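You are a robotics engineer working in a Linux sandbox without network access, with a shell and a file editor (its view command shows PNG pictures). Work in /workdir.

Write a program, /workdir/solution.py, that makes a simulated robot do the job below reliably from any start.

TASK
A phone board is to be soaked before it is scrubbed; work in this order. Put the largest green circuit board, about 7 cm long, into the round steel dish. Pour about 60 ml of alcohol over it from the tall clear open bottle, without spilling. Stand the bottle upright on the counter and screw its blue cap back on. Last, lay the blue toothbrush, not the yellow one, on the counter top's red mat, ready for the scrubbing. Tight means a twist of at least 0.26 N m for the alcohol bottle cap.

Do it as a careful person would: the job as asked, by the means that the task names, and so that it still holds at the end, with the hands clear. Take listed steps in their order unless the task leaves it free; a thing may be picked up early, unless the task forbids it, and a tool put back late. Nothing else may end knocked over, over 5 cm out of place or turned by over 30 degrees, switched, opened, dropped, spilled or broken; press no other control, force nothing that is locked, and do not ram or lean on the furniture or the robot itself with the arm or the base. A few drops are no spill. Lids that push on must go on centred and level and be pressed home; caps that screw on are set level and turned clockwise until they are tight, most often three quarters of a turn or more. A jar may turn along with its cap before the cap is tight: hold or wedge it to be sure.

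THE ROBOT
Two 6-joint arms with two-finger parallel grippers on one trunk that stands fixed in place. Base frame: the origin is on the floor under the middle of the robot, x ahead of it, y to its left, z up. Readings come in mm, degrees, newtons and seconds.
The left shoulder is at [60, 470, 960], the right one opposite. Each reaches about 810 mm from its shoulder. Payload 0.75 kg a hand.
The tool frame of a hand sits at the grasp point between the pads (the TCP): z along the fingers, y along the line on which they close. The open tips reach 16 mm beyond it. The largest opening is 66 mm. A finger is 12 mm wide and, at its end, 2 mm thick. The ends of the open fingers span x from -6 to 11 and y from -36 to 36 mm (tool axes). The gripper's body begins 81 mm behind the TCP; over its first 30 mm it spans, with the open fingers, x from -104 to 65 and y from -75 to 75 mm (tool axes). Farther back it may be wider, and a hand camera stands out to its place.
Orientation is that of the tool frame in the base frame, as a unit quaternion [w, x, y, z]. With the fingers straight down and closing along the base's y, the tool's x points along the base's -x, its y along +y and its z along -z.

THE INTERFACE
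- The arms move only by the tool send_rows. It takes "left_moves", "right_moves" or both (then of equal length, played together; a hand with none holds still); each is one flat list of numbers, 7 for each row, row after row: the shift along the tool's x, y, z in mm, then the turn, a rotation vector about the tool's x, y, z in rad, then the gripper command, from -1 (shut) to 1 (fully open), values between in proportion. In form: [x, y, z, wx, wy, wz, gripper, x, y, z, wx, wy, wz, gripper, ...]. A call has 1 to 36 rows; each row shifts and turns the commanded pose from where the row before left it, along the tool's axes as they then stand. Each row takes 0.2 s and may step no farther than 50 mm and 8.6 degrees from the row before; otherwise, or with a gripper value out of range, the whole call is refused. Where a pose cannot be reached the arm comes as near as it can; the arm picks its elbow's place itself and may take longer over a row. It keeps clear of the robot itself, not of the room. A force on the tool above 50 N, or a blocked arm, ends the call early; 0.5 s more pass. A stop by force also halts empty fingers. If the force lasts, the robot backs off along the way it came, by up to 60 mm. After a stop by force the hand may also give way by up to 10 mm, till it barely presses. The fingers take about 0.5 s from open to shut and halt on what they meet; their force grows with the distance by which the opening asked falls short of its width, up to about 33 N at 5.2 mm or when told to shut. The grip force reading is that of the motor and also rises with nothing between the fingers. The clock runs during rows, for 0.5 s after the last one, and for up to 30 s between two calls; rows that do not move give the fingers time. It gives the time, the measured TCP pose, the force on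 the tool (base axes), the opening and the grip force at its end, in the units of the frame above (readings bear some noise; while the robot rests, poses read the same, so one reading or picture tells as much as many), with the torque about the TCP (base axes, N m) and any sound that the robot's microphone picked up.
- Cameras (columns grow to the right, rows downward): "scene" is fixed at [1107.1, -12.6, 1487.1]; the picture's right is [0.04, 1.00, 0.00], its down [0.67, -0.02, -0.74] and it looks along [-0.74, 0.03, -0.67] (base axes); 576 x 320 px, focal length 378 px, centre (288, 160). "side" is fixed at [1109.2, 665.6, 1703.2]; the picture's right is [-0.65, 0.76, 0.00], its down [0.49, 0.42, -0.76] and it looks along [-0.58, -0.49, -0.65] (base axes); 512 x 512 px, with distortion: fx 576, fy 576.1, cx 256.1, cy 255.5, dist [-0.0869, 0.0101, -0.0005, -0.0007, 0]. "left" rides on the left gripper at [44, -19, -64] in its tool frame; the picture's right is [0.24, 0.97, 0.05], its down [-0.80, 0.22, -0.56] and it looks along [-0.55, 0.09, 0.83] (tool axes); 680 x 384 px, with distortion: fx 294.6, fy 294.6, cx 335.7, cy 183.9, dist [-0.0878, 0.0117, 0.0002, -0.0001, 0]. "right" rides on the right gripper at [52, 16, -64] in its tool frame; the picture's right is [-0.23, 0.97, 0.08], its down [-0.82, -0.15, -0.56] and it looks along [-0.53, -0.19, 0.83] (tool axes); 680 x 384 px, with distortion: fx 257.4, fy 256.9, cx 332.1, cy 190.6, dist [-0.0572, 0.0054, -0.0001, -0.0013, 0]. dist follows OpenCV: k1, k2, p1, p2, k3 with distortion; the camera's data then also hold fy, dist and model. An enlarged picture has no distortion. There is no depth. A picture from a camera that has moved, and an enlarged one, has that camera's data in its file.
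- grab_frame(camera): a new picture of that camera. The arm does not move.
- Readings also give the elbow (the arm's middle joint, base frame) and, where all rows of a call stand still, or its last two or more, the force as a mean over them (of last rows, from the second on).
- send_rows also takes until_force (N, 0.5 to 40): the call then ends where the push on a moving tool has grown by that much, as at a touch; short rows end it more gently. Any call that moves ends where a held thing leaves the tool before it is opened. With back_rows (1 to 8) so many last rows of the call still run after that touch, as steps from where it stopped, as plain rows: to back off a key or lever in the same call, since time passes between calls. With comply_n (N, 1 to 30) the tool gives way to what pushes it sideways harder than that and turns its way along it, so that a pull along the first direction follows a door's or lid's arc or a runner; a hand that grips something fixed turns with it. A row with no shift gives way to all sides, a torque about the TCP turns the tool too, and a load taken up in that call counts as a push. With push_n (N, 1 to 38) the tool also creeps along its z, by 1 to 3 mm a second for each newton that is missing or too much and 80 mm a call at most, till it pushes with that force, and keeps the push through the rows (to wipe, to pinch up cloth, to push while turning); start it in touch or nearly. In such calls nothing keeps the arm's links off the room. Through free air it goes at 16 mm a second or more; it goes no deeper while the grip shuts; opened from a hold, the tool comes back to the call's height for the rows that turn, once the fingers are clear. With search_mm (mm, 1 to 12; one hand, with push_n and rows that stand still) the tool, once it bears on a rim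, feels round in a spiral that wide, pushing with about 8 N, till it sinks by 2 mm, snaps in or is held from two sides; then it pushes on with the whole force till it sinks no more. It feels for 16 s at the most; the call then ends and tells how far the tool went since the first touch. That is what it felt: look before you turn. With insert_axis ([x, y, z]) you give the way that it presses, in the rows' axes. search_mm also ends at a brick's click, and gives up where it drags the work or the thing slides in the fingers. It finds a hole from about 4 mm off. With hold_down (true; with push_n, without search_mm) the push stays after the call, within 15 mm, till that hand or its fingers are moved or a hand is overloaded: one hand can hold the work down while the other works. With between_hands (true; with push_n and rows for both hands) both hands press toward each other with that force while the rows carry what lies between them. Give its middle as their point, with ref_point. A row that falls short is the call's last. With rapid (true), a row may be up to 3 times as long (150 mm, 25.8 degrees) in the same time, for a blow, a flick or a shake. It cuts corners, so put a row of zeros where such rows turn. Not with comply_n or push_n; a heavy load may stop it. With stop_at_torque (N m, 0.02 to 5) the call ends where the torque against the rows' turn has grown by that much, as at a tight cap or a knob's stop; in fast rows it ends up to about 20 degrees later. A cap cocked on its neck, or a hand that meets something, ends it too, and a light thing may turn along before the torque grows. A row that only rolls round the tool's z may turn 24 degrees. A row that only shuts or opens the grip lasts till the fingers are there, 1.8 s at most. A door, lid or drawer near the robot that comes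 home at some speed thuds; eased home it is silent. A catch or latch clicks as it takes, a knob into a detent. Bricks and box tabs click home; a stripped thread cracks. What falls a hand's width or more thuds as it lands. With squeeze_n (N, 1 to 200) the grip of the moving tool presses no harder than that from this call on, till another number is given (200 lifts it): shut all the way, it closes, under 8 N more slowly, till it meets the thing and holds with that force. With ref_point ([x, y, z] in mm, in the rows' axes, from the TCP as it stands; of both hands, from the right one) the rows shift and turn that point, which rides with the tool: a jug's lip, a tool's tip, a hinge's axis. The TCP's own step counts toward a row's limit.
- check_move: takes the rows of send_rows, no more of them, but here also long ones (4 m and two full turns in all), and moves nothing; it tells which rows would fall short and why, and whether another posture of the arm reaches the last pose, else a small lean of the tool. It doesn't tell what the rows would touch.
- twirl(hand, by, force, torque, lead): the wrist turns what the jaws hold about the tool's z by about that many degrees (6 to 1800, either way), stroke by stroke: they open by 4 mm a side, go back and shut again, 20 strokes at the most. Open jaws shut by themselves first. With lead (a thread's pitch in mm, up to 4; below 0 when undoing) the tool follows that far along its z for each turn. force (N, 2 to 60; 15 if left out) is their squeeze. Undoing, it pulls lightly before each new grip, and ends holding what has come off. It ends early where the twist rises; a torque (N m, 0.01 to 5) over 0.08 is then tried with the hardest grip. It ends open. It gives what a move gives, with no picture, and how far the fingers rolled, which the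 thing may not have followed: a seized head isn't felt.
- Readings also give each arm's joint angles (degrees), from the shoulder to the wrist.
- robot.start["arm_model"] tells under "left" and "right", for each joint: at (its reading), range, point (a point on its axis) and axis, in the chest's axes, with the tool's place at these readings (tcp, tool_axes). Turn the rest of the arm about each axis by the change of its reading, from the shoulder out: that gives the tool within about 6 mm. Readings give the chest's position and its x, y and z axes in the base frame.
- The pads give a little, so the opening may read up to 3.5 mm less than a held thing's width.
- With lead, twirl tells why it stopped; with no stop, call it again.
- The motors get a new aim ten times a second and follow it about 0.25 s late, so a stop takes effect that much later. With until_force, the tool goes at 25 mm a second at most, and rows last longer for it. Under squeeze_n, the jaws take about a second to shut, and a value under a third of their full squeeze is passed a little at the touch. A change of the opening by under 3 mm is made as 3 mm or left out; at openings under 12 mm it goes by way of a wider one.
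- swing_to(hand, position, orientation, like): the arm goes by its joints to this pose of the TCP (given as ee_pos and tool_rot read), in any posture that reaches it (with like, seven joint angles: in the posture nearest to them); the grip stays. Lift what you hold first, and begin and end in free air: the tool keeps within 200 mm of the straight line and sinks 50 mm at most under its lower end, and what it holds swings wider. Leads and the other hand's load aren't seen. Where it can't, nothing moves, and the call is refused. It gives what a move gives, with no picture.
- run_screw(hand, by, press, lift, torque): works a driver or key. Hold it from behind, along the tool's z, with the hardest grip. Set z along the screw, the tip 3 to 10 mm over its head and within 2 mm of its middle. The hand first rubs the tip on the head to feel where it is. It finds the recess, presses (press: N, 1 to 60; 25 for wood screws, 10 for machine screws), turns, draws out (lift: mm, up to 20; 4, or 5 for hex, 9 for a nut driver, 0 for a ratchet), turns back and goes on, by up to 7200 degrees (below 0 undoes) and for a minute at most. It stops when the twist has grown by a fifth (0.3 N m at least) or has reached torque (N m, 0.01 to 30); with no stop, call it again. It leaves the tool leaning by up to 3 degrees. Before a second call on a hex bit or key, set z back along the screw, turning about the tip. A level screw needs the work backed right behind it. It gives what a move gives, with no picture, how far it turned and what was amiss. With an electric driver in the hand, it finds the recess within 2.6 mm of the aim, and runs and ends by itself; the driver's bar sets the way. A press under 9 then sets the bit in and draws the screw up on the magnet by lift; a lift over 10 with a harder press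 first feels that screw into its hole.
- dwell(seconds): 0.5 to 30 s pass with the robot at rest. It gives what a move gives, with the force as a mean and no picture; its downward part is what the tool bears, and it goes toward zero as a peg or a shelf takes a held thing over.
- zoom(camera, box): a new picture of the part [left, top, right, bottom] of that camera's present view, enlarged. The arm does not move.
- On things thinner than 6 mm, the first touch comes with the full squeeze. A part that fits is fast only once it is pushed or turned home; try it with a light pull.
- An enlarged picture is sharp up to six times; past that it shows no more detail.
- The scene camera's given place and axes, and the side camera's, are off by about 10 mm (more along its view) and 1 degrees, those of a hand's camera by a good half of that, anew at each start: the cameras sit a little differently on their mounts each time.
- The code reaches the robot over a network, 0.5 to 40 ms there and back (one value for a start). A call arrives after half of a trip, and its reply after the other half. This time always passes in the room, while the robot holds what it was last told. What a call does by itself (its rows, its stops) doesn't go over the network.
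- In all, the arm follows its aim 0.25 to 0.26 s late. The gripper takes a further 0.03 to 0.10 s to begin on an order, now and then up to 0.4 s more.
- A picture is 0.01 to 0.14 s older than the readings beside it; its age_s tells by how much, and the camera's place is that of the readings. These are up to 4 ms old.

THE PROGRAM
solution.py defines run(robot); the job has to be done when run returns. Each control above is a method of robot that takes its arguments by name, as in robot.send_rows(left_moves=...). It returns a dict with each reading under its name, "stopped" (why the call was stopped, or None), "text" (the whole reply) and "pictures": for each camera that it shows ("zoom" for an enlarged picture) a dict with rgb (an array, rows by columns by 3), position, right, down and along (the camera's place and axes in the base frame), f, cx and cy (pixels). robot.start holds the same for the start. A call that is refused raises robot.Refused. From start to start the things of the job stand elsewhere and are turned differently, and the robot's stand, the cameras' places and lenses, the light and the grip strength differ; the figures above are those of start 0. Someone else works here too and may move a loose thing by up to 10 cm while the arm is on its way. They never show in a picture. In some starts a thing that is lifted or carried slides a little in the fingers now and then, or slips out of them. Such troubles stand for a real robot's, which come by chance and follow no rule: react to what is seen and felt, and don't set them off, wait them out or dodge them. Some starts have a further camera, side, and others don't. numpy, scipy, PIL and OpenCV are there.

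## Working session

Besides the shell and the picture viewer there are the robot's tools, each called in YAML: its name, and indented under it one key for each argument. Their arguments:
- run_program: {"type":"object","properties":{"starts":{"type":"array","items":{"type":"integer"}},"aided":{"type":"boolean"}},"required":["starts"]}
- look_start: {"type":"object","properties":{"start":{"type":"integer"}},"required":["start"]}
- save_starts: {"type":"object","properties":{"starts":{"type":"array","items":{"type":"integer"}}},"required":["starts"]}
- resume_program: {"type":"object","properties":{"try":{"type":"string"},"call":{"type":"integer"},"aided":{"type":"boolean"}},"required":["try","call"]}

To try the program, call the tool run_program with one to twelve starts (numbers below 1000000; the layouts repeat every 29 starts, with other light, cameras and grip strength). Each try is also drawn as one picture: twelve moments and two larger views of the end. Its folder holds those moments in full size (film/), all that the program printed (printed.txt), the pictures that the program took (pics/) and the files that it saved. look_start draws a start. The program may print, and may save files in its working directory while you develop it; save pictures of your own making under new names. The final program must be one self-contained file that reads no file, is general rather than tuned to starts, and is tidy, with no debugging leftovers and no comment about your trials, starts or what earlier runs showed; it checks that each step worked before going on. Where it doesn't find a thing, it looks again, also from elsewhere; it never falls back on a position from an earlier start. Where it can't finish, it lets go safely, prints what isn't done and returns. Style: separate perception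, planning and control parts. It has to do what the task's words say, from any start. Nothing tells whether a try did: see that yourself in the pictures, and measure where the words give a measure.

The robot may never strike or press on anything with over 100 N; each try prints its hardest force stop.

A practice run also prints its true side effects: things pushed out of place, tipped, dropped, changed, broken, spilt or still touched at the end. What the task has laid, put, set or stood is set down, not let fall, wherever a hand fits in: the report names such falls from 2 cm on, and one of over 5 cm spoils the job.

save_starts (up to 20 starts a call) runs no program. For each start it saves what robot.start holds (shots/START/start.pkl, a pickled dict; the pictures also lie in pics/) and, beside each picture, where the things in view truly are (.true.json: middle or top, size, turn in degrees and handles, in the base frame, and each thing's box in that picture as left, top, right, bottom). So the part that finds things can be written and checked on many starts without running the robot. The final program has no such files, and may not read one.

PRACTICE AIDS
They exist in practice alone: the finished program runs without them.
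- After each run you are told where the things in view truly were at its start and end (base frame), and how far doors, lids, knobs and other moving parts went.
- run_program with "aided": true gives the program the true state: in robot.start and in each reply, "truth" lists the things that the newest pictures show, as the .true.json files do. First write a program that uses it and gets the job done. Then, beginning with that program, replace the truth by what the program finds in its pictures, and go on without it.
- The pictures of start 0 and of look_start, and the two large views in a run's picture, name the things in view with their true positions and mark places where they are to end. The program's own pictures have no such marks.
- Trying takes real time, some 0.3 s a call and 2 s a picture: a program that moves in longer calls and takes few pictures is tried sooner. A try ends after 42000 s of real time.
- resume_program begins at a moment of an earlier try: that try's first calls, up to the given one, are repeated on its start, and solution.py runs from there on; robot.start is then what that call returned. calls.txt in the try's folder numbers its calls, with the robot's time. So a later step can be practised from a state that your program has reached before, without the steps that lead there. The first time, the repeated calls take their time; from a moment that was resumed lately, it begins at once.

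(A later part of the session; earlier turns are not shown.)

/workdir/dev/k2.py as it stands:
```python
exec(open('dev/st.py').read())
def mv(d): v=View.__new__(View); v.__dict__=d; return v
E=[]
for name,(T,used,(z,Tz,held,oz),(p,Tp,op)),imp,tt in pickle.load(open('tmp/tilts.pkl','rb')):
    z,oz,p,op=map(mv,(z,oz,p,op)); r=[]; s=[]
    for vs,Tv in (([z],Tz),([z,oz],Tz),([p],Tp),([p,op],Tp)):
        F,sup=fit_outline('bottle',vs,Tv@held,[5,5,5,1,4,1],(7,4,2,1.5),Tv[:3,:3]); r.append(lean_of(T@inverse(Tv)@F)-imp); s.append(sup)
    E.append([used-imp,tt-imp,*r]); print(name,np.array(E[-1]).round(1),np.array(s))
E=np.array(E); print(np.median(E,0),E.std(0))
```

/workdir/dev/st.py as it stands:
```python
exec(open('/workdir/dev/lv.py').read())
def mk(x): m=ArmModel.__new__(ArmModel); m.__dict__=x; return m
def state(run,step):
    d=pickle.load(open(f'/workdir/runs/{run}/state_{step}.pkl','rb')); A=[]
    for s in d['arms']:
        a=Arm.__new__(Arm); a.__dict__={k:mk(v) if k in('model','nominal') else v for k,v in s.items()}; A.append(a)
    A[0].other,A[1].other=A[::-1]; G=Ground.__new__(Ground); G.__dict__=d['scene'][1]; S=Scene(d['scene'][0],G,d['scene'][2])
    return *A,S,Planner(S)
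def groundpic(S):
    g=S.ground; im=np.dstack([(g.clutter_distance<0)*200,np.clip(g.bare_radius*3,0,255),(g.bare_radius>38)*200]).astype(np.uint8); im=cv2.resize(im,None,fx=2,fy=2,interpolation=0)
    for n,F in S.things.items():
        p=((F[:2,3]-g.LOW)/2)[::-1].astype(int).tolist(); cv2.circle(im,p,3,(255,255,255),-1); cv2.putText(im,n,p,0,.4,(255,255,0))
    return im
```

```bash
cd /workdir && cat src/50_plan.py
```

```text
# ======================================================================================
# Planning
# ======================================================================================

WIDEST_GAP = 66.0
FINGERTIP = np.array([3.0, 0.0, 16.0])
PLATFORM_FRONT, PLATFORM_TOP = 202.0, 872.0
CLUTTER_HEIGHT = 112.0
SAFE_TILT = 66.0
ROW_SECONDS, PAUSE_ROWS = 0.2, 4
# The flow over the lip in ml/s for each squared millilitre of excess, and the usual lag in ml.
WEIR_FLOW, LIP_LAG = 0.009, 11.0

# The board's own edge is too thin to pinch, so the fingertips take the connector at its end.
CONNECTOR = np.array([-31.5, 6.7, 1.0])
# Side grasps of the bottle, as (cost, the fingers' dip, their height).
BOTTLE_GRASPS = [(0, 22, 64), (12, 10, 75), (18, 25, 78), (30, 10, 88)]
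# The cap's underside in the tool frame, and the wrist's roll at either end of a stroke.
CAP_IN_TOOL, WRIST_STROKE = np.array([0.0, 0.0, 19.0]), 160.0


@dataclass(frozen=True)
class Handling:
    """How a thing is handled: the fingers' gaps, their squeeze in N and the way down."""

    look_gap: float
    take_gap: float
    good_gaps: tuple
    free_gap: float
    squeeze: float
    hover: float


HANDLING = {"board": Handling(66, 18, (6, 9.5), 14, 14, 58),
            "bottle": Handling(66, 66, (47, 60), 66, 25, 14),
            "cap": Handling(48, 48, (25, 32), 42, 18, 26),
            "brush": Handling(44, 28, (6, 18), 22, 18, 36)}
# Upright cylinders (x, radius, height) that enclose each thing.
HULLS = {"board": [(-14, 29, 4), (14, 29, 4)], "dish": [(0, 50, 43)], "cap": [(0, 15.5, 16)],
         "bottle": [(0, 29.5, 106), (0, 25, 114), (0, 20, 122), (0, 15.5, 151)],
         "brush": [(x, 9, 14) for x in range(-84, 85, 14)], "mat": []}
# Points on the skin of the things that are carried.
SKINS = {"board": wire(box((-31, 31), (-21, 21), (0, 4)), 22),
         "brush": wire(box((-92, 92), (-5, 5), (2, 12)), 22),
         "cap": np.vstack([circle(CAP_RADIUS, z, 10) for z in (0, CAP_HEIGHT)]),
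         "bottle": np.vstack([circle(np.interp(z, *BOTTLE_PROFILE), z, 12)
                              for z in (0, 25, 50, 75, 96, 103, 110, 117, 124, 148)])}
# Hand poses (x, y, z, azimuth, dip, roll) of the left arm, mirrored for the right, which
# cover the counter and turn every joint enough for the calibration.
SURVEY = [(410, 400, 1160, 30, 50, -160), (590, 370, 1040, 0, 40, 140),
          (380, 80, 1160, 20, 40, 180), (360, 280, 1040, 20, 40, 160),
          (340, 280, 1160, -40, 50, 60), (470, 400, 1040, -20, 40, 0),
          (300, 60, 1160, 0, 70, 60), (520, 290, 1040, -50, 80, -100),
          (310, -20, 1080, -10, 40, 0), (420, 390, 1160, -80, 50, 180),
          (440, 380, 1160, -50, 40, 180), (360, 380, 1160, -20, 50, -140)]
REST = (340, 400, 1090, -55, 90, 0)
# How a camera may depart from the wanted view: degrees less steep, and times as far away.
VANTAGE_CHOICES = [(0, 1), (-6, 1), (12, 1), (0, 1.3), (12, 1.3), (18, 1.3), (12, 1.6), (18, 1.7)]


def mirrored(hand, x, y, z, azimuth, dip, roll):
    side = 1 if hand == "left" else -1
    return pose(pointing(side * azimuth, dip, side * roll), [x, side * y, z])


def posture_for(arm, tool):
    """The usual posture, with the wrist pitched down, for a tool pose."""
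    for q in arm.model.postures(tool)[:1]:
        if arm.model.slack(q) > 0:
            return q
    raise Trouble(f"the {arm.hand} arm doesn't reach")


def rest_posture(arm):
    return posture_for(arm, mirrored(arm.hand, *REST))


def fine_steps(model, a, b, mm, degrees):
    """Postures after a up to b, so close that the tool steps at most mm and degrees."""
    count = int(np.abs(b - a).max() / (2 * degrees)) + 1
    while True:
        steps = np.linspace(a, b, count + 1)
        tools = [model.tool(q) for q in steps]
        worst = np.max([np.divide(apart(*pair), (mm, degrees)) for pair in zip(tools, tools[1:])])
        if worst <= 1:
            return list(steps[1:])
        count = int(count * worst) + 1


def trace(model, q, tools):
    """Postures that lead from q in straight lines through the tool poses, or None."""
    path = []
    for before, after in zip([model.tool(q), *tools], tools):
        for tool in between(before, after, 15, 5):
            nearest = model.solve(tool, q)
            if nearest is None or np.abs(nearest - q).max() > 22:
                return None
            path.append(q := nearest)
    return path


def lifting(arm, height):
    """Postures that lift the tool straight up, by less where the arm's reach ends."""
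    paths = (trace(arm.model, arm.goal, [shifted(arm.tool, share * height * UP)])
             for share in (1, 0.7, 0.4))
    return next((path for path in paths if path), [arm.goal])


def top_grasp(tips, yaw, lean=0.0, roll=0.0):
    """Tool pose in a thing's frame, from above, with the fingertips at a point."""
    turn = rot("x", roll) @ pointing(yaw, 90 - lean)
    return pose(turn, tips + 6 * abs(np.sin(np.radians(lean))) * UP) @ pose(None, -FINGERTIP)


def side_grasp(azimuth, dip, height):
    """Tool pose in the bottle's frame."""
    return pose(pointing(azimuth, dip), height * UP) @ pose(None, [0, 0, 4])


def backed_off(tool, distance=70):
    """The pose from which a side grasp is approached."""
    return shifted(tool, 12 * UP - distance * unit(tool[:3, 2] * [1, 1, 0]))


def dipping(dish, yaw, slope):
    """The board's frame with its far end on the dish's floor and the hand leaning off the rim."""
    return (pose(rot("z", yaw), dish[:3, 3]) @ pose(rot("y", slope), [35, -6, DISH_FLOOR + 1])
            @ pose(None, [-34, 0, 0]))


def capping(shoulder, bottle, cap, height, tilt=0.0, slide=0.0):
    """The tool pose that holds the cap at a height over the lip, with the wrist wound back.

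    cap is its underside's place in the tool. The cap is tilted down toward the shoulder, about
    the lip's near edge, and shifted that way by the slide.
    """
    level = pointing(180, 90, -WRIST_STROKE)
    return (pose(rot("z", heading(shoulder - bottle[:3, 3])), apply(bottle, BOTTLE_HEIGHT * UP))
            @ pose(rot("y", tilt), [NECK_RADIUS + slide, 0, height])
            @ pose(level, -level @ cap - [NECK_RADIUS, 0, 0]))


def pouring(dish, azimuth, tilt):
    """The bottle's frame when tipped toward an azimuth, with its lip low over the dish."""
    back = np.interp(tilt, [0, 30, SAFE_TILT], [82, 42, 14])
    frame = pose(rot("y", tilt), [-back, 0, 0]) @ pose(None, [-NECK_RADIUS, 0, -BOTTLE_HEIGHT])
    heights = np.arange(BOTTLE_HEIGHT)
    x, _, z = apply(frame, np.c_[np.interp(heights, *BOTTLE_PROFILE), 0 * heights, heights]).T
    floor = np.interp(-x - DISH_RADIUS, [4, 9, 11], [DISH_HEIGHT + 7, DISH_HEIGHT, 14])
    return pose(rot("z", azimuth), dish[:3, 3] + np.max(floor - z) * UP) @ frame


def volume_kept(tilt):
    """The millilitres that stay in the bottle when it is held at a tilt for long."""
    z = np.arange(1.5, BOTTLE_HEIGHT)
    radii = np.interp(z, *BOTTLE_PROFILE) - BOTTLE_WALL
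    edge = np.clip((radii[-1] - (BOTTLE_HEIGHT - z) / np.tan(np.radians(tilt))) / radii, -1, 1)
    return np.sum(radii ** 2 * (np.arccos(edge) - edge * np.sqrt(1 - edge ** 2))) / 1000


def tilt_keeping(volume):
    return brentq(lambda tilt: volume_kept(tilt) - np.clip(volume, 5, 250), 60, 110)


def volume_after(volume, tilts, lag):
    """What is left after one row at each tilt; lag is the excess that clings to the lip."""
    for tilt in tilts:
        volume -= ROW_SECONDS * WEIR_FLOW * max(volume - volume_kept(tilt) - lag, 0) ** 2
    return volume


def lag_shown(volume, tilts, rest):
    """The lag that explains the rest which was seen after a pour."""
    return min(np.arange(-20, 45, 0.5), key=lambda lag: abs(volume_after(volume, tilts, lag) - rest))


def dose_tilts(volume, rest, lag):
    """Tilts, one a row, that pour a volume down to a rest: the slow way in and the way out."""
    brim = tilt_keeping(volume)

    def profile(top):
        return ([*np.arange(brim - 3, brim), *np.linspace(brim, top, int((top - brim) / 0.36) + 2)],
                [*[top] * 14, *(top - np.cumsum([1, 2, 3, 3, 3, 3]))])

    def excess(top):
        way_in, way_out = profile(top)
        return volume_after(volume, [*way_in, *[top] * PAUSE_ROWS, *way_out], lag) - rest

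    return profile(min(brim + np.arange(0.5, 13, 0.05), key=lambda top: abs(excess(top))))


@lru_cache
def hand_points(model, gap):
    body = body_parts(gap, model.mount[:3, 3])
    return np.unique(np.vstack([wire(part, 18) for part in finger_parts(gap)]
                               + [wire(part, 28) for part in body]), axis=0)


def arm_points(model, q, gap):
    """Points on the hand and along the forearm, and the radius that goes with each."""
    elbow, wrist, tool = model.links(q)
    hand = apply(tool, hand_points(model, round(gap)))
    return np.vstack([hand, np.linspace(wrist, elbow, 9)]), np.r_[np.zeros(len(hand)), [42] * 9]


@dataclass(order=True)
class Choice:
    """A planned way to take or put a thing: the posture to start from and the pose to reach."""

    cost: float
    q: np.ndarray = field(compare=False)
    tool: np.ndarray = field(compare=False)


NO_WAY = Choice(np.inf, None, None)


class Planner:
    """Chooses grasps and collision-free paths. It only reads the arms' state."""

    def __init__(self, scene):
        self.scene = scene
        self.shunned = [np.zeros(3)]    # places where the bottle proved to stand badly

    def checker(self, arm, gap=None, held=None, skip=(), others=()):
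        """A function that tells a posture's distance from known things and from clutter.

        held is the carried thing's (name, frame in the tool); others are postures that the
        other arm is going to take.
        """
        scene = self.scene
        gap = arm.gap if gap is None else gap
        skip = {*skip, *(held or ())[:1]}
        hulls = np.array([[*apply(frame, [x, 0, height]), radius]
                          for name, frame in scene.things.items() if name not in skip
                          for x, radius, height in HULLS[name]] + [[0, 0, 0, 0]])
        other_points, other_radii = map(np.concatenate, zip(*(
            arm_points(arm.other.model, q, WIDEST_GAP) for q in others or [arm.other.q])))
        trees = [(cKDTree(other_points[other_radii == r]), r) for r in np.unique(other_radii)]

        def room(q):
            points, radii = arm_points(arm.model, q, gap)
            if held:
                points = np.vstack([points, apply(arm.model.tool(q) @ held[1], SKINS[held[0]])])
                radii = np.r_[radii, np.zeros(len(points) - len(radii))]
            x, y, z = points.T
            aside = np.hypot(x[:, None] - hulls[:, 0], y[:, None] - hulls[:, 1]) - hulls[:, 3]
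            known = [np.maximum(aside, z[:, None] - hulls[:, 2]).min(1), z - scene.counter + 12,
                     np.maximum(x - PLATFORM_FRONT, z - PLATFORM_TOP)]
            known += [tree.query(points, distance_upper_bound=140)[0] - r for tree, r in trees]
            clutter = np.maximum(scene.ground.read(scene.ground.clutter_distance, points),
                                 z - scene.counter - CLUTTER_HEIGHT)
            return np.array([np.min(known - radii), np.min(clutter - radii)])

        return room

    @staticmethod
    def risk(arm, room, path):
        """The cost of passing close to things or to joint limits; infinite for a collision."""
        if path is None:
            return np.inf
        known, clutter = np.min([room(q) for q in [path[0], *path[:0:-2]]], axis=0)
        slack = min(min(arm.model.slack(q), abs(q[4]) - 14) for q in path)
        if known < 2 or slack < 0:
            return np.inf
        return np.maximum([12 - known, 4 - clutter, 9 - slack, 3.5 - slack], 0) @ [4, 2, 2, 20]

    def approach(self, arm, room, options, back, wrists=(1,)):
        """The best of several (cost, tool pose), reached in a straight line from back(pose).

        wrists holds the signs that the wrist's pitch may have.
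        """
        best = NO_WAY
        for cost, tool in sorted(options, key=lambda option: option[0]):
            if cost >= best.cost:
                break
            for q in arm.model.postures(back(tool)):
                if arm.model.slack(q) > 2 and np.sign(q[4]) in wrists:
                    path = trace(arm.model, q, [tool])
                    total = cost + 8 * (q[4] < 0) + self.risk(arm, room, path and [q, *path])
                    best = min(best, Choice(total, q, tool))
        return best

    def route(self, arm, goal):
        """Postures from the arm's present one to a goal, over whatever stands between."""
        room = self.checker(arm, held=arm.held)
        ends = [arm.goal, goal]
        need = np.min([[28, 12], room(ends[0]) - 3, room(ends[1]) - 3], axis=0)
        best = (-np.inf, None)
        for via, lift in itertools.product(([], [rest_posture(arm)]), (0, 50, 110, 180, 260)):
            path = [self.raised(arm, ends[0], lift), *via, self.raised(arm, goal, lift), goal]
            spare = min(np.min(room(q) - need) for a, b in zip([ends[0], *path], path)
                        for q in fine_steps(arm.model, a, b, 25, 12))
            if spare >= 0:
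                return path
            best = max(best, (spare, path), key=lambda pair: pair[0])
        if best[0] < -6:
            raise Trouble(f"the {arm.hand} arm has no free way")
        return best[1]

    def waiting(self, arm):
        """Where an arm waits: in its rest posture, or lower than that with a thing in its hand."""
        rest, room = rest_posture(arm), self.checker(arm, held=arm.held)
        for height in (75, 150) if arm.held else ():
            tool = arm.model.tool(rest)
            tool[2, 3] = self.scene.counter + height
            q = arm.model.solve(tool, rest)
            if q is not None and np.all(room(q) > [28, 12]):
                return q
        return rest

    def raised(self, arm, q, height):
        """A posture like q with the tool at least so high over the counter."""
        tool = arm.model.tool(q)
        lift = max(self.scene.counter + height - tool[2, 3], 0) * UP
        inward = unit((arm.model.shoulder - tool[:3, 3]) * [1, 1, 0])
        found = (arm.model.solve(shifted(tool, lift + pull * inward), q) for pull in (0, 20, 50, 90))
        return next((p for p in found if p is not None), q) if lift.any() else q

    def round_trip(self, arm):
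        """The survey's postures, as far as they are free."""
        room = self.checker(arm)
        postures = [posture_for(arm, mirrored(arm.hand, *place)) for place in SURVEY]
        return [q for q in postures if np.all(room(q) > [40, 15])]

    def vantage(self, arm, target, dip, distance, avoid=(), others=(), beside=None):
        """A posture from which the arm's camera sees a target, but not along given azimuths.

        beside is a second point that is to show in the picture, to one side of the target.
        """
        room = self.checker(arm, held=arm.held, others=others)
        blockers, radii = arm_points(arm.other.model, arm.other.q, arm.other.gap)
        if "bottle" in self.scene.things:
            bottle = apply(self.scene.things["bottle"], np.outer(range(0, 150, 25), UP))
            if norm(bottle - target).min() > 30:
                blockers, radii = np.vstack([blockers, bottle]), np.r_[radii, [29] * len(bottle)]
        options = []
        for azimuth, (drop, scale) in itertools.product(range(-180, 180, 15), VANTAGE_CHOICES):
            sight = pointing(azimuth, dip - drop)[:, 2]
            nearer = (target - blockers) @ sight > 40
            free = (norm(np.cross(blockers - target, sight)) - radii)[nearer].min(initial=99)
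            cost = 8 * abs(drop) + 400 * (scale - 1) + 8 * max(55 - free, 0)
            cost += sum(8 * max(60 - abs(wrap(azimuth - other)), 0) for other in avoid)
            for roll in range(0, 360, 30):
                camera = pose(pointing(azimuth, dip - drop, roll) @ rot("x", -18),
                              target - scale * distance * sight)
                _, y, z = apply(inverse(camera), target if beside is None else beside)
                total = cost + 2000 * max(abs(y / z + 0.3) - 0.12, 0)
                for q in arm.model.postures(camera @ inverse(arm.model.mount))[:1]:
                    if arm.model.slack(q) > 5 and q[4] > 15:
                        options.append((total + np.abs(q - arm.q) @ [1, 1, 1, 0.5, 0.5, 0.3], q))
        for _, q in sorted(options, key=lambda option: option[0]):
            if np.all(room(q) > [32, 15]):
                return q
        raise Trouble(f"the {arm.hand} camera finds no place to look from")

    def place(self, arm, name, grasp):
        """Where to put down the board or the brush, which is held with a given grasp."""
        room = self.checker(arm, HANDLING[name].free_gap, (name, inverse(grasp)),
                            ["dish"] if name == "board" else [])
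        if name == "board":
            options = [(3 * (slope - 16), dipping(self.scene.things["dish"], yaw, slope) @ grasp)
                       for yaw in range(0, 360, 10) for slope in (16, 22, 28)]
            options = [(cost + 0.02 * apart(tool, arm.tool)[1], tool) for cost, tool in options]
        else:
            mat = self.scene.things["mat"]
            front = -np.sign(mat[0, 1])
            options = [(abs(roll) + abs(skew) + abs(shift - 6), mat
                        @ pose(rot("z", yaw + skew) @ rot("x", roll), [0, front * shift, 7])
                        @ shifted(grasp, -5 * UP))
                       for yaw in (0, 180) for roll in range(-49, 50, 7)
                       for shift, skew in ((6, 0), (6, 10), (6, -10), (18, 0), (18, 6), (18, -6), (28, 0))]
        return self.approach(arm, room, options, lambda t: shifted(t, HANDLING[name].hover * UP))

    def pick(self, arm, name):
        """How to take the board, the cap or the brush from the counter while the other arm rests.

        The board had best point away from the camera, and the cap's axis is that of the wrist.
        """
        if name == "board":
            grasps = [(3 * lean + 8 * abs(roll) + 10 * (way > 0),
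                       top_grasp(CONNECTOR, 90 + 90 * way, way * lean, roll))
                      for way in (1, -1) for lean in (0, 8, 16) for roll in (0, -4, 4, -8, 8)]
        elif name == "brush":
            grasps = [(0.2 * x + 0.5 * abs(lean) + 1.5 * abs(roll),
                       top_grasp((x, 0, 0.22 * abs(roll)), yaw, lean, roll))
                      for x in (10, 40) for yaw in (0, 180) for lean in range(-30, 31, 15)
                      for roll in (-16, -8, 0, 8, 16)]
        else:
            grasps = [(0, pose(pointing(yaw, 90), CAP_IN_TOOL)) for yaw in range(0, 360, 15)]
        room_to_look, room = (self.checker(arm, gap, skip=[name], others=[rest_posture(arm.other)])
                              for gap in (HANDLING[name].look_gap, HANDLING[name].take_gap))
        best = NO_WAY
        for cost, grasp in sorted(grasps, key=lambda option: option[0]):
            tool = self.scene.things[name] @ grasp
            cost += 0.03 * apart(tool, arm.tool)[1]
            if cost < best.cost:
                choice = self.approach(arm, room, [(cost, tool)], lambda t: shifted(t, 55 * UP))
                if choice.cost < best.cost and name != "cap":
                    choice.cost += 0.2 * self.risk(arm, room_to_look, [choice.q])
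                    choice.cost += self.place(arm, name, grasp).cost
                best = min(best, choice)
        return best

    def room_round_bottle(self, arm):
        return self.checker(arm, WIDEST_GAP, skip=["bottle"], others=[rest_posture(arm.other)])

    def side_approach(self, arm, cost, dip, height, wrists=(1, -1)):
        """The best side grasp of the standing bottle with the fingers at a dip and a height."""
        bottle = self.scene.things["bottle"][:3, 3]
        outward = heading(bottle - arm.model.shoulder)
        options = [(cost + 0.2 * abs(abs(swing) - 30),
                    pose(None, bottle) @ side_grasp(outward + swing, dip, height))
                   for swing in range(-72, 73, 6)]
        return self.approach(arm, self.room_round_bottle(arm), options, backed_off, wrists)

    def steady(self, holder):
        """How to hold the standing bottle while the other hand turns its cap."""
        return self.side_approach(holder, 0, 10, 72)

    def reaches_neck(self, capper):
        over = shifted(top_grasp((BOTTLE_HEIGHT + 22) * UP, 0), self.scene.things["bottle"][:3, 3])
        return capper.model.solve(over, capper.q) is not None

    def capping_cost(self, holder, *places):
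        """How hard the bottle is to cap where it stands, or at the worst of some other places.

        Beyond the reach of the hand with the cap, the holder has to move it to where the cap lay.
        """
        fetch, costs = self.scene.on_counter("cap"), []
        for bottle in [pose(None, place) for place in places] or [self.scene.things["bottle"]]:
            later = Planner(replace(self.scene, things={**self.scene.things, "bottle": bottle}))
            extra = 0 if later.reaches_neck(holder.other) else 70 if fetch else np.inf
            costs.append(extra + later.steady(holder).cost if extra < np.inf else extra)
            if costs[-1] == np.inf:
                return np.inf
        return max(costs) + (later.pick(holder.other, "cap").cost if fetch else 0)

    def take_bottle(self, arm, spots, to_pour):
        """How to take the bottle so as to stand it at one of the spots, after a pour or at once.

        A grasp that pours but then reaches no spot will do at a pinch.
        """
        best = NO_WAY
        for choice in sorted(self.side_approach(arm, *style, [wrist])
                             for style in BOTTLE_GRASPS for wrist in (1, -1)):
            if choice >= best:
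                break
            q = arm.model.solve(choice.tool, choice.q)
            grasp = inverse(self.scene.things["bottle"]) @ choice.tool
            if to_pour:
                cost, frames = self.pour(arm, q, grasp)
                choice.cost += cost
                if choice >= best:
                    continue
                q = self.carry(arm, q, grasp, frames(0))[-1]
            if self.stand(arm, q, grasp, spots) is None:
                choice.cost += 40 if to_pour else np.inf
            best = min(best, choice)
        return best

    def carry(self, arm, q, grasp, bottle):
        """Postures that carry the upright bottle to a frame, as low as is free; or None."""
        room = self.checker(arm, held=("bottle", inverse(grasp)))
        ends = [arm.model.tool(q) @ inverse(grasp), bottle]
        for height in (14, 32, 60, 125):
            over = [shifted(end, (self.scene.counter + height - end[2, 3]) * UP) for end in ends]
            path = trace(arm.model, q, [frame @ grasp for frame in (*over, bottle)])
            if path:
                need = np.min([[14, 8], room(path[0]) - 2, room(path[-1]) - 2], axis=0)
                if all(np.all(room(step) >= need) for step in path):
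                    return path
        return None

    def pour(self, arm, q, grasp):
        """The best way to pour from posture q: its cost, and the bottle's frame by its tilt."""
        dish, ground = self.scene.things["dish"], self.scene.ground
        room = self.checker(arm, held=("bottle", inverse(grasp)), skip=["dish", "board"])
        ways = []
        for azimuth, spin in itertools.product(range(-180, 180, 15), (-60, -40, 40, 60)):
            def frames(tilt, azimuth=azimuth, spin=spin):
                return pouring(dish, azimuth, tilt) @ pose(rot("z", spin - heading(grasp[:3, 2])))

            swing = abs(wrap(azimuth + spin - heading(arm.model.tool(q)[:3, 2])))
            first = arm.model.solve(frames(0) @ grasp, q) if swing < 100 else None
            if first is not None:
                tools = [frames(tilt) @ grasp for tilt in range(0, 105, 8)]
                risk = self.risk(arm, room, trace(arm.model, first, tools))
                risk += max(35 - ground.read(ground.bare_radius, frames(0)[:3, 3])[0], 0)
                ways.append((risk + 0.1 * swing + 0.3 * (60 - abs(spin)), frames, tools))
        for cost, frames, tools in sorted(ways, key=lambda way: way[0]):
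            path = self.carry(arm, q, grasp, frames(0)) if cost < np.inf else None
            if path and trace(arm.model, path[-1], tools):
                return cost, frames
        return np.inf, None

    def capping_spots(self, holder):
        """Places on bare counter where both hands can work on the bottle, as (cost, place)."""
        ground, things = self.scene.ground, self.scene.things
        places = grid((280, -240), (560, 200), 14).reshape(-1, 2)

        def gap_to(*points):
            return np.min([norm(places - point[:2]) for point in points], axis=0)

        brush, mat = (gap_to(*apply(things[name], box((-70, 0, 70), [0], [0])))
                      for name in ("brush", "mat"))
        cap, dish = (gap_to(things.get(name, pose())[:3, 3]) for name in ("cap", "dish"))
        bare = ground.read(ground.bare_radius, places)
        excess = np.maximum([gap_to(holder.other.model.shoulder) - 480, 115 - cap, 115 - dish,
                             110 - brush, 170 - mat, 55 - bare], 0)
        costs = [0.4, 0.6, 0.5, 0.5, 0.3, 1.0] @ excess
        free = np.flatnonzero((bare > 38) & (cap > 75) & (dish > 88) & (brush > 60)
                              & (gap_to(*self.shunned) > 20))
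        spots = []
        for index in free[np.argsort(costs[free])]:
            place = np.array([*places[index], self.scene.counter])
            cost = costs[index] + self.capping_cost(holder, place, *place + circle(6, 0, 3))
            if cost < np.inf:
                spots.append((cost, place))
            if len(spots) == 16:
                break
        return spots

    def stand(self, arm, q, grasp, spots):
        """The best frame at one of the spots to stand the held bottle at and leave it; or None."""
        room = self.room_round_bottle(arm)
        now = arm.model.tool(q) @ inverse(grasp)
        options = [(cost + 0.1 * abs(swing) + 0.03 * norm(place - now[:3, 3]),
                    pose(rot("z", heading(now[:3, 0]) + swing), place))
                   for cost, place in spots for swing in range(-96, 97, 8)]
        best = (np.inf, None)
        for cost, frame in sorted(options, key=lambda option: option[0]):
            if cost + 3 >= best[0]:
                break
            tool = frame @ grasp
            path = trace(arm.model, q, [tool])
            if path:
                cost += self.risk(arm, room, trace(arm.model, path[-1], [tool, backed_off(tool)]))
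                if cost < best[0] and self.carry(arm, q, grasp, frame):
                    best = (cost, frame)
        note("stand", best[0], len(spots))
        return best[1]
```

```bash
cd /workdir && cat src/60_control.py; export OMP_NUM_THREADS=1; python dev/k2.py
```

```text
# ======================================================================================
# Control
# ======================================================================================

class Arm:
    """Moves one arm along joint paths, making up for the sag and the play in its joints.

    A joint comes to rest short of its aim by a lead that depends on its load and on the way
    it last moved. The lead's three terms are learnt from the moves in free air; what they
    leave over at the present posture is kept as a trim.
    """

    LEAD = np.array([[0, 0.15, 0], [-0.19, 0.3, 0.13], [-0.1, 0.13, 0.08],
                     [-0.35, 0.14, 0.15], [-0.3, 0.18, 0.2], [0, 0.2, 0]])
    LEAD_DOUBT = np.array([[0.03, 0.1, 0.03]] * 3 + [[0.3, 0.1, 0.2]] * 3)

    def __init__(self, robot, hand):
        self.robot, self.hand = robot, hand
        self.nominal = ArmModel(robot.start, hand)
        self.model = self.nominal
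        self.grip, self.held, self.least_gap = 1.0, None, 0.0
        self.other = None
        self.lead = self.LEAD.copy()
        self.doubt = np.array([np.diag(row ** 2) for row in self.LEAD_DOUBT])
        self.read(robot.start)
        self.forget_aim()

    def call(self, control, **arguments):
        try:
            return control(**arguments)
        except self.robot.Refused as refusal:
            self.forget_aim()
            raise Trouble(f"the robot refused: {refusal}") from refusal

    def read(self, reply):
        """Take in a reply; the rounded joint angles are sharpened by the position reading."""
        q = np.array(reply[self.hand + "_joint angles"])[ArmModel.MOVING]
        place = self.nominal.tool(q)[:3, 3]
        lever = np.transpose([(self.nominal.tool(q + step)[:3, 3] - place) / 0.1
                              for step in 0.1 * np.eye(6)])
        miss = reply[self.hand + "_ee_pos"] - place
        self.q = q + lever.T @ np.linalg.solve(lever @ lever.T + 10 * np.eye(3), miss)
        self.gap = reply[self.hand + "_finger_gap"]
        self.reply = reply

    @property
    def tool(self):
        return self.model.tool(self.q)

    def forget_aim(self):
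        """After a stop the robot holds each arm where it is, so its aim can only be guessed."""
        self.goal, self.way, self.trim = self.q.copy(), np.zeros(6), np.zeros(6)
        self.aim, self.aim_known = self._aim_for(self.q), False

    def _terms(self, q, way):
        load = 1.7 if self.held and self.held[0] == "bottle" else 0.0
        torques = self.nominal.torques(q, load)
        return np.c_[torques, way, way * np.abs(torques)]

    def _aim_for(self, q):
        return q + (self.lead * self._terms(q, self.way)).sum(1) + self.trim

    def _learn(self, moved):
        for joint in np.flatnonzero(moved):
            terms = self._terms(self.q, self.way)[joint]
            surprise = (self.aim - self.q)[joint] - self.lead[joint] @ terms
            if abs(surprise) < 0.7:
                spread = self.doubt[joint] @ terms
                gain = spread / (terms @ spread + 0.02)
                self.lead[joint] += gain * surprise
                self.doubt[joint] -= np.outer(gain, spread)

    def swing(self, q):
        """Go to a posture by the joints; this also makes the robot's command known exactly."""
        self.goal, self.way, self.trim = q, np.zeros(6), np.zeros(6)
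        self.aim, self.aim_known = self._aim_for(q), True
        tool = self.nominal.tool(self.aim)
        quaternion = Rotation.from_matrix(tool[:3, :3]).as_quat()[[3, 0, 1, 2]]
        self.read(self.call(self.robot.swing_to, hand=self.hand, position=tool[:3, 3].tolist(),
                            orientation=quaternion.tolist(), like=np.insert(q, 2, 0).tolist()))

    def regain_aim(self):
        if not self.aim_known:
            with suppress(Trouble):
                self.swing(self.q)

    def send(self, aims, **options):
        """Command these joint aims, one a row."""
        for first in range(0, len(aims), 36):
            rows = []
            for aim in aims[first:first + 36]:
                step = inverse(self.nominal.tool(self.aim)) @ self.nominal.tool(aim)
                rows += [*step[:3, 3], *np.radians(to_rotvec(step[:3, :3])), self.grip]
                self.aim = np.array(aim)
            moves = {self.hand + "_moves": [float(value) for value in rows]}
            self.read(self.call(self.robot.send_rows, **moves, **options))
            note("sent", self.hand, self.aim, self.q, self.goal, self.way)
            if self.reply["stopped"]:
                self.forget_aim()
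                self.other.forget_aim()
                raise Trouble(f"the {self.hand} arm stopped: {self.reply['stopped']}")
            if np.abs(self.q - self.aim).max() > 9:
                self.forget_aim()
                raise Trouble(f"the {self.hand} arm didn't follow its path")
            if "out of reach" in self.reply["text"]:
                self.forget_aim()
            if self.lost_load:
                raise Trouble(f"the {self.held[0]} slipped from the {self.hand} hand")

    def play(self, goals):
        """Pass one goal posture a row."""
        aims = []
        for goal in goals:
            change = goal - self.goal
            self.way = np.clip(self.way + np.clip(change / 0.08, -1, 1), -1, 1)
            self.trim = self.trim * np.exp(-np.abs(change[:5]).max() / 20)
            self.goal = goal
            aims += fine_steps(self.nominal, (aims or [self.aim])[-1], self._aim_for(goal), 49, 8.4)
        self.send(aims + aims[-1:])

    def follow(self, path, mm=36, degrees=7, free=True):
        """Go through the postures of a path, at about mm and degrees a row at the most."""
        steps = [self.goal]
        for q in path:
            steps += fine_steps(self.nominal, steps[-1], q, mm, degrees)
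        tools = [self.nominal.tool(q) for q in steps]
        rows = np.maximum([np.divide(apart(*pair), (mm, degrees)).max()
                           for pair in zip(tools, tools[1:])],
                          np.abs(np.diff(steps, axis=0)).max(1) / 12)
        clock = np.r_[0, np.cumsum(rows + 1e-6)]
        pace = np.r_[0.5, np.ones(int(clock[-1])), 0.5]
        ticks = np.cumsum(pace) * clock[-1] / pace.sum()
        goals = np.transpose([np.interp(ticks, clock, joint) for joint in np.transpose(steps)])
        self.play([*goals, goals[-1]])
        if free and self.aim_known:
            self._learn((np.abs(self.way) == 1) & (np.abs(goals[-1] - goals[-2]) > 0.1))

    def travel(self, path, mm, degrees):
        """Follow a path through free air. Rows can't lead through a straight wrist; a swing can."""
        ahead = [self.goal]
        for q in path:
            last = ahead[-1]
            if last[4] * q[4] < 0:
                shares = np.clip((abs(last[4]) + np.array([-14, 14])) / abs(q - last)[4], 0, 1)
                near, far = last + np.outer(shares, q - last)
                self.follow([*ahead, near], mm, degrees)
                self.swing(far)
                ahead = []
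            ahead.append(q)
        self.follow(ahead, mm, degrees)

    def path(self, tools):
        """Postures that lead in straight lines through these tool poses."""
        path = trace(self.model, self.goal, tools)
        if path is None:
            raise Trouble(f"the {self.hand} arm doesn't reach")
        return path

    def line(self, *tools, mm=14, degrees=4, free=True):
        """Move the tool in straight lines through these poses."""
        self.follow(self.path(tools), mm, degrees, free)

    def touch_down(self, tool, beyond=8):
        """Lower the tool to a pose and on, until it or its load rests on something.

        Returns how high above that pose it came to rest.
        """
        height = np.inf
        for depth in range(0, beyond + 1, 2):
            self.line(shifted(tool, -depth * UP), mm=5, free=False)
            before, height = height, self.tool[2, 3] - tool[2, 3]
            note("touch", depth, (self.tool - tool)[:3, 3], self.reply[self.hand + "_ft_force"][2])
            if height + depth > 2.2 and before - height < 0.6:
                break
        self.relax()
        return height

    def creep(self, tool, mm=1.5):
        """Come to a nearby pose in free air, to within mm sideways.

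        Each joint comes from one side, in ever shorter stages, and its aim is trimmed by
        what it missed in the stage before. After a miss it steps back and comes again.
        """
        if np.any(np.greater(apart(self.tool, tool), (90, 25))):
            raise Trouble(f"the {self.hand} hand is far from where it should be")
        goal = self.path([tool])[-1]
        way, span = np.sign(goal - self.q), np.abs(goal - self.goal)
        backs = [np.maximum(0.6 * span, 0.5), np.maximum(0.2 * span, 0.2), 0]
        for _ in range(6):
            for back in backs:
                stage = goal - way * back
                self.play([stage + left * (self.goal - stage) for left in (0.6, 0.3, 0.1, 0)])
                self.trim += 0.6 * np.clip(stage - self.q, -1, 1) * (self.way == way)
            if norm((self.tool - tool)[:3, 3] * [1, 1, 0.5]) < mm:
                break
            backs = [np.array([0.4, 0.8, 0.6, 0.6, 0.6, 0.6]), 0]
        note("creep", _, (self.tool - tool)[:3, 3], apart(self.tool, tool)[1])

    def relax(self):
        """Stay where the arm stands, pressing on nothing."""
        self.goal, self.way = self.q.copy(), np.zeros(6)
        self.play([self.goal])

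    def roll(self, degrees, rows, **options):
        """Turn the tool about its z, leaving the rest of the arm to the robot's own feel.

        Returns the twist on the tool in N m.
        """
        row = [0.0] * 5 + [float(np.radians(degrees) / rows), self.grip]
        moves = {self.hand + "_moves": row * rows + [0.0] * 6 + [self.grip]}
        self.read(self.call(self.robot.send_rows, **moves, **options))
        self.forget_aim()
        if self.reply["stopped"]:
            self.other.read(self.reply)
            self.other.forget_aim()
        note("roll", degrees, self.q[5], self.tool, self.gap, self.reply[self.hand + "_wrist_torque"][2], self.reply["stopped"])
        return -self.tool[:3, 2] @ self.reply[self.hand + "_wrist_torque"]

    def screw_home(self, twist):
        """Turn clockwise, pressing lightly, then on in small steps from where it resists.

        Tells whether the twist was reached, or nearly so while the pads slip, within the stroke.
        """
        room = WRIST_STROKE - self.q[5]
        if room < 5:
            return False
        self.roll(room, int(room / 10) + 1, push_n=5, stop_at_torque=0.2)
        resists, twists = self.reply["stopped"], []
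        while resists and len(twists) < 18 and self.q[5] < WRIST_STROKE + 12:
            twists.append(self.roll(1, 1))
            if twists[-1] > twist or (len(twists) > 5 and min(twists[-5:]) > 0.7 * twist):
                return True
        return False

    def open_to(self, gap):
        grip, self.held = 2 * gap / WIDEST_GAP - 1, None
        if grip != self.grip or abs(gap - self.gap) > 3:
            self.grip = grip
            self.send([self.aim] * 3)

    def shut_on(self, name):
        """Shut the fingers and check by their gap that the thing is between them."""
        self.grip = -1.0
        self.send([self.aim] * 5, squeeze_n=HANDLING[name].squeeze)
        least, most = HANDLING[name].good_gaps
        note("hold", name, self.gap)
        if not least < self.gap < most:
            raise Trouble(f"the {self.hand} hand missed the {name}")

    def squeeze_hard(self):
        self.send([self.aim] * 2, squeeze_n=200)

    def take_hold(self, name, frame):
        """Take a thing at a frame; the fingers move it to their middle as they shut."""
        self.shut_on(name)
        inside = inverse(self.tool) @ frame
        inside[1, 3] -= apply(inside, CONNECTOR * (name == "board"))[1]
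        self.held, self.least_gap = (name, inside), 0.5 * self.gap - 2

    def holds(self, name):
        return bool(self.held) and self.held[0] == name

    @property
    def lost_load(self):
        return bool(self.held) and self.gap < self.least_gap

    @property
    def load(self):
        """The frame of the held thing."""
        return self.tool @ self.held[1]

    @property
    def grasp(self):
        """The tool's pose in the frame of the held thing."""
        return inverse(self.held[1])

    def blockers(self, q, gap):
        """The parts of this hand, as point sets that may hide things from a camera."""
        return [apply(self.model.tool(q), wire(part, 6))
                for part in finger_parts(gap) + body_parts(gap, self.model.mount[:3, 3])]

    def _view(self, picture, hiders):
        postures = self.nominal.postures(picture_pose(picture) @ inverse(self.nominal.mount))
        q = min(postures, key=lambda p: np.abs(p - self.q).sum(), default=self.q)
        view = View(picture, self.model.camera(q), self.hand, q, self.gap)
        view.blockers = hiders
        note("view", view)
        return view

    def look(self, at_load=False):
        """A picture; what the hand holds is masked out unless that is what it looks at."""
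        hiders = self.blockers(self.q, self.gap)[:4]
        if at_load:
            hiders = hiders[int(self.model.mount[1, 3] < 0)::2]
        else:
            hiders += self.other.blockers(self.other.q, self.other.gap)
            hiders += [apply(self.load, SKINS[self.held[0]])] if self.held else []
        reply = self.call(self.robot.grab_frame, camera=self.hand)
        return self._view(reply["pictures"][self.hand], hiders)

    def zoom(self, points):
        """An enlarged picture that holds these points."""
        whole = View(self.robot.start["pictures"][self.hand], self.model.camera(self.q))
        pixels = whole.project(points)
        low = np.clip(pixels.min(0), 0, whole.size - 20)
        high = np.clip(pixels.max(0), low + 20, whole.size)
        reply = self.call(self.robot.zoom, camera=self.hand, box=[int(v) for v in (*low, *high)])
        return self._view(reply["pictures"]["zoom"], self.blockers(self.q, self.gap)[:4])


7118 [ 0.5 -0.1  0.3  0.3  0.7  0.1] [0.88 0.87 0.75 0.76]
7119 [-0.1 -0.  -0.4 -0.2  0.7  0.1] [0.93 0.89 0.85 0.86]
7119 [ 0.2  0.7 -0.   0.5  1.7  0.2] [0.9  0.87 0.86 0.85]
7120 [ 0.4  0.5 -0.   0.7 -0.4 -0.7] [0.82 0.82 0.91 0.62]
7121 [-1.5 -0.5 -1.4 -1.3 -1.1 -2.1] [0.86 0.86 0.96 0.86]
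7121 [-1.  -0.7 -1.2 -1.  -0.5 -1.4] [0.86 0.87 0.96 0.9 ]
7122 [-0.2 -0.7 -0.2 -0.2  0.2  0.4] [0.87 0.85 0.95 0.88]
7122 [ 0.  -0.1 -0.1 -0.2  0.3  0.3] [0.87 0.87 0.93 0.88]
7123 [-0.  -0.4 -0.2 -0.3 -0.2  0.2] [0.9  0.83 0.98 0.9 ]
7127 [-0.6 -0.3  0.2 -0.4  1.   1. ] [0.87 0.82 0.8  0.76]
7127 [-0.9 -0.2 -0.2 -0.2  1.1  0.4] [0.87 0.87 0.84 0.77]
7128 [-0.9  0.1 -0.  -0.3  1.5  0. ] [0.86 0.72 0.85 0.76]
7131 [-0.1  0.4  0.2  0.1 -0.6  0.1] [0.92 0.87 0.92 0.91]
7131 [ 1.6 -0.1  0.5  0.1 -0.8  0.2] [0.93 0.86 0.94 0.92]
7131 [ 1.4  0.6  0.4  0.3 -1.2 -0. ] [0.96 0.93 0.93 0.91]
8120 [ 0.3  0.2 -0.1  0.5  0.4 -0.8] [0.84 0.81 0.95 0.77]
8131 [-0.1 -0.6  0.3 -0.   0.3  0.2] [0.92 0.91 0.78 0.77]
8131 [0.2 0.4 0.6 0.  0.9 0.7] [0.92 0.91 0.82 0.79]
8132 [-0.1 -0.4  0.1 -0.   0.7  0.4] [0.89 0.87 0.88 0.88]
8133 [-0.2 -0.2 -0.8 -1.   1.7  3.1] [0.84 0.81 0.93 0.77]
8133 [-0.3 -0.6 -0.9 -1.   0.4 -0.7] [0.87 0.8  0.95 0.91]
8134 [-0.5 -0.5 -0.2 -0.6 -0.1  0.1] [0.91 0.89 0.83 0.82]
8134 [-0.1 -0.   0.1 -0.5  0.   0.2] [0.89 0.86 0.85 0.84]
8135 [-0.1 -0.1 -0.6 -0.5 -0.4 -0.3] [0.84 0.88 0.97 0.93]
8136 [-3.4 -0.6 -0.2 -0.2  0.3  0.5] [0.89 0.7  0.91 0.84]
8137 [ 0.  -0.2  0.2  0.4  0.2  0.4] [0.88 0.81 0.92 0.81]
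9124 [-0.1 -0.2  5.5  5.  -0.1  1.6] [0.93 0.91 0.78 0.65]
9124 [ 0.  -0.3  4.2  4.   0.9 -0.5] [0.92 0.91 0.78 0.48]
9125 [ 0.  -0.4 -0.9 -0.7 -0.8 -0.8] [0.89 0.88 0.97 0.95]
9125 [ 0.1 -0.1 -0.9 -0.8 -0.7 -0.7] [0.89 0.88 0.98 0.92]
9131 [ 0.1 -0.4  0.4 -0.   0.8  0.6] [0.91 0.91 0.78 0.76]
9131 [0.3 0.4 0.6 0.3 0.9 0.7] [0.93 0.93 0.82 0.79]
9138 [ 0.  -0.3  0.5  0.1  1.   0.5] [0.89 0.89 0.84 0.82]
9138 [ 0.2 -0.4  0.7  0.   1.3  0.6] [0.89 0.9  0.82 0.8 ]
9139 [ 0.1 -0.5  0.  -0.1  1.2  0.3] [0.9  0.92 0.84 0.87]
9139 [ 0.3  0.4  0.2 -0.1  1.1  0.4] [0.9  0.92 0.84 0.85]
9140 [0.2 0.3 0.3 0.3 0.9 1.5] [0.9  0.67 0.85 0.86]
9140 [ 0.   0.5 -0.2 -0.2  0.8  1.3] [0.89 0.76 0.84 0.87]
9141 [-0.2 -0.4 -0.1 -0.5  0.7 -0.1] [0.9  0.87 0.77 0.8 ]
9141 [-0.2  0.1 -0.3 -0.5  0.4 -0.3] [0.89 0.89 0.83 0.81]
9142 [ 0.3 -0.3 -0.3 -0.1  1.6  0.5] [0.89 0.89 0.85 0.88]
9142 [0.6 0.1 0.2 0.3 1.9 0.8] [0.9  0.87 0.88 0.88]
9143 [-0.7  0.1 -0.4 -0.7 -0.4 -0.3] [0.89 0.8  0.87 0.86]
9144 [-0.3 -0.5  1.5  1.6  0.6  0.6] [0.89 0.64 0.85 0.62]
9144 [ 0.  -0.1  0.2 -0.   0.3  0.2] [0.88 0.88 0.87 0.89]
[ 0.   -0.16 -0.02 -0.08  0.41  0.23] [0.72 0.36 1.14 1.1  0.77 0.81]
```

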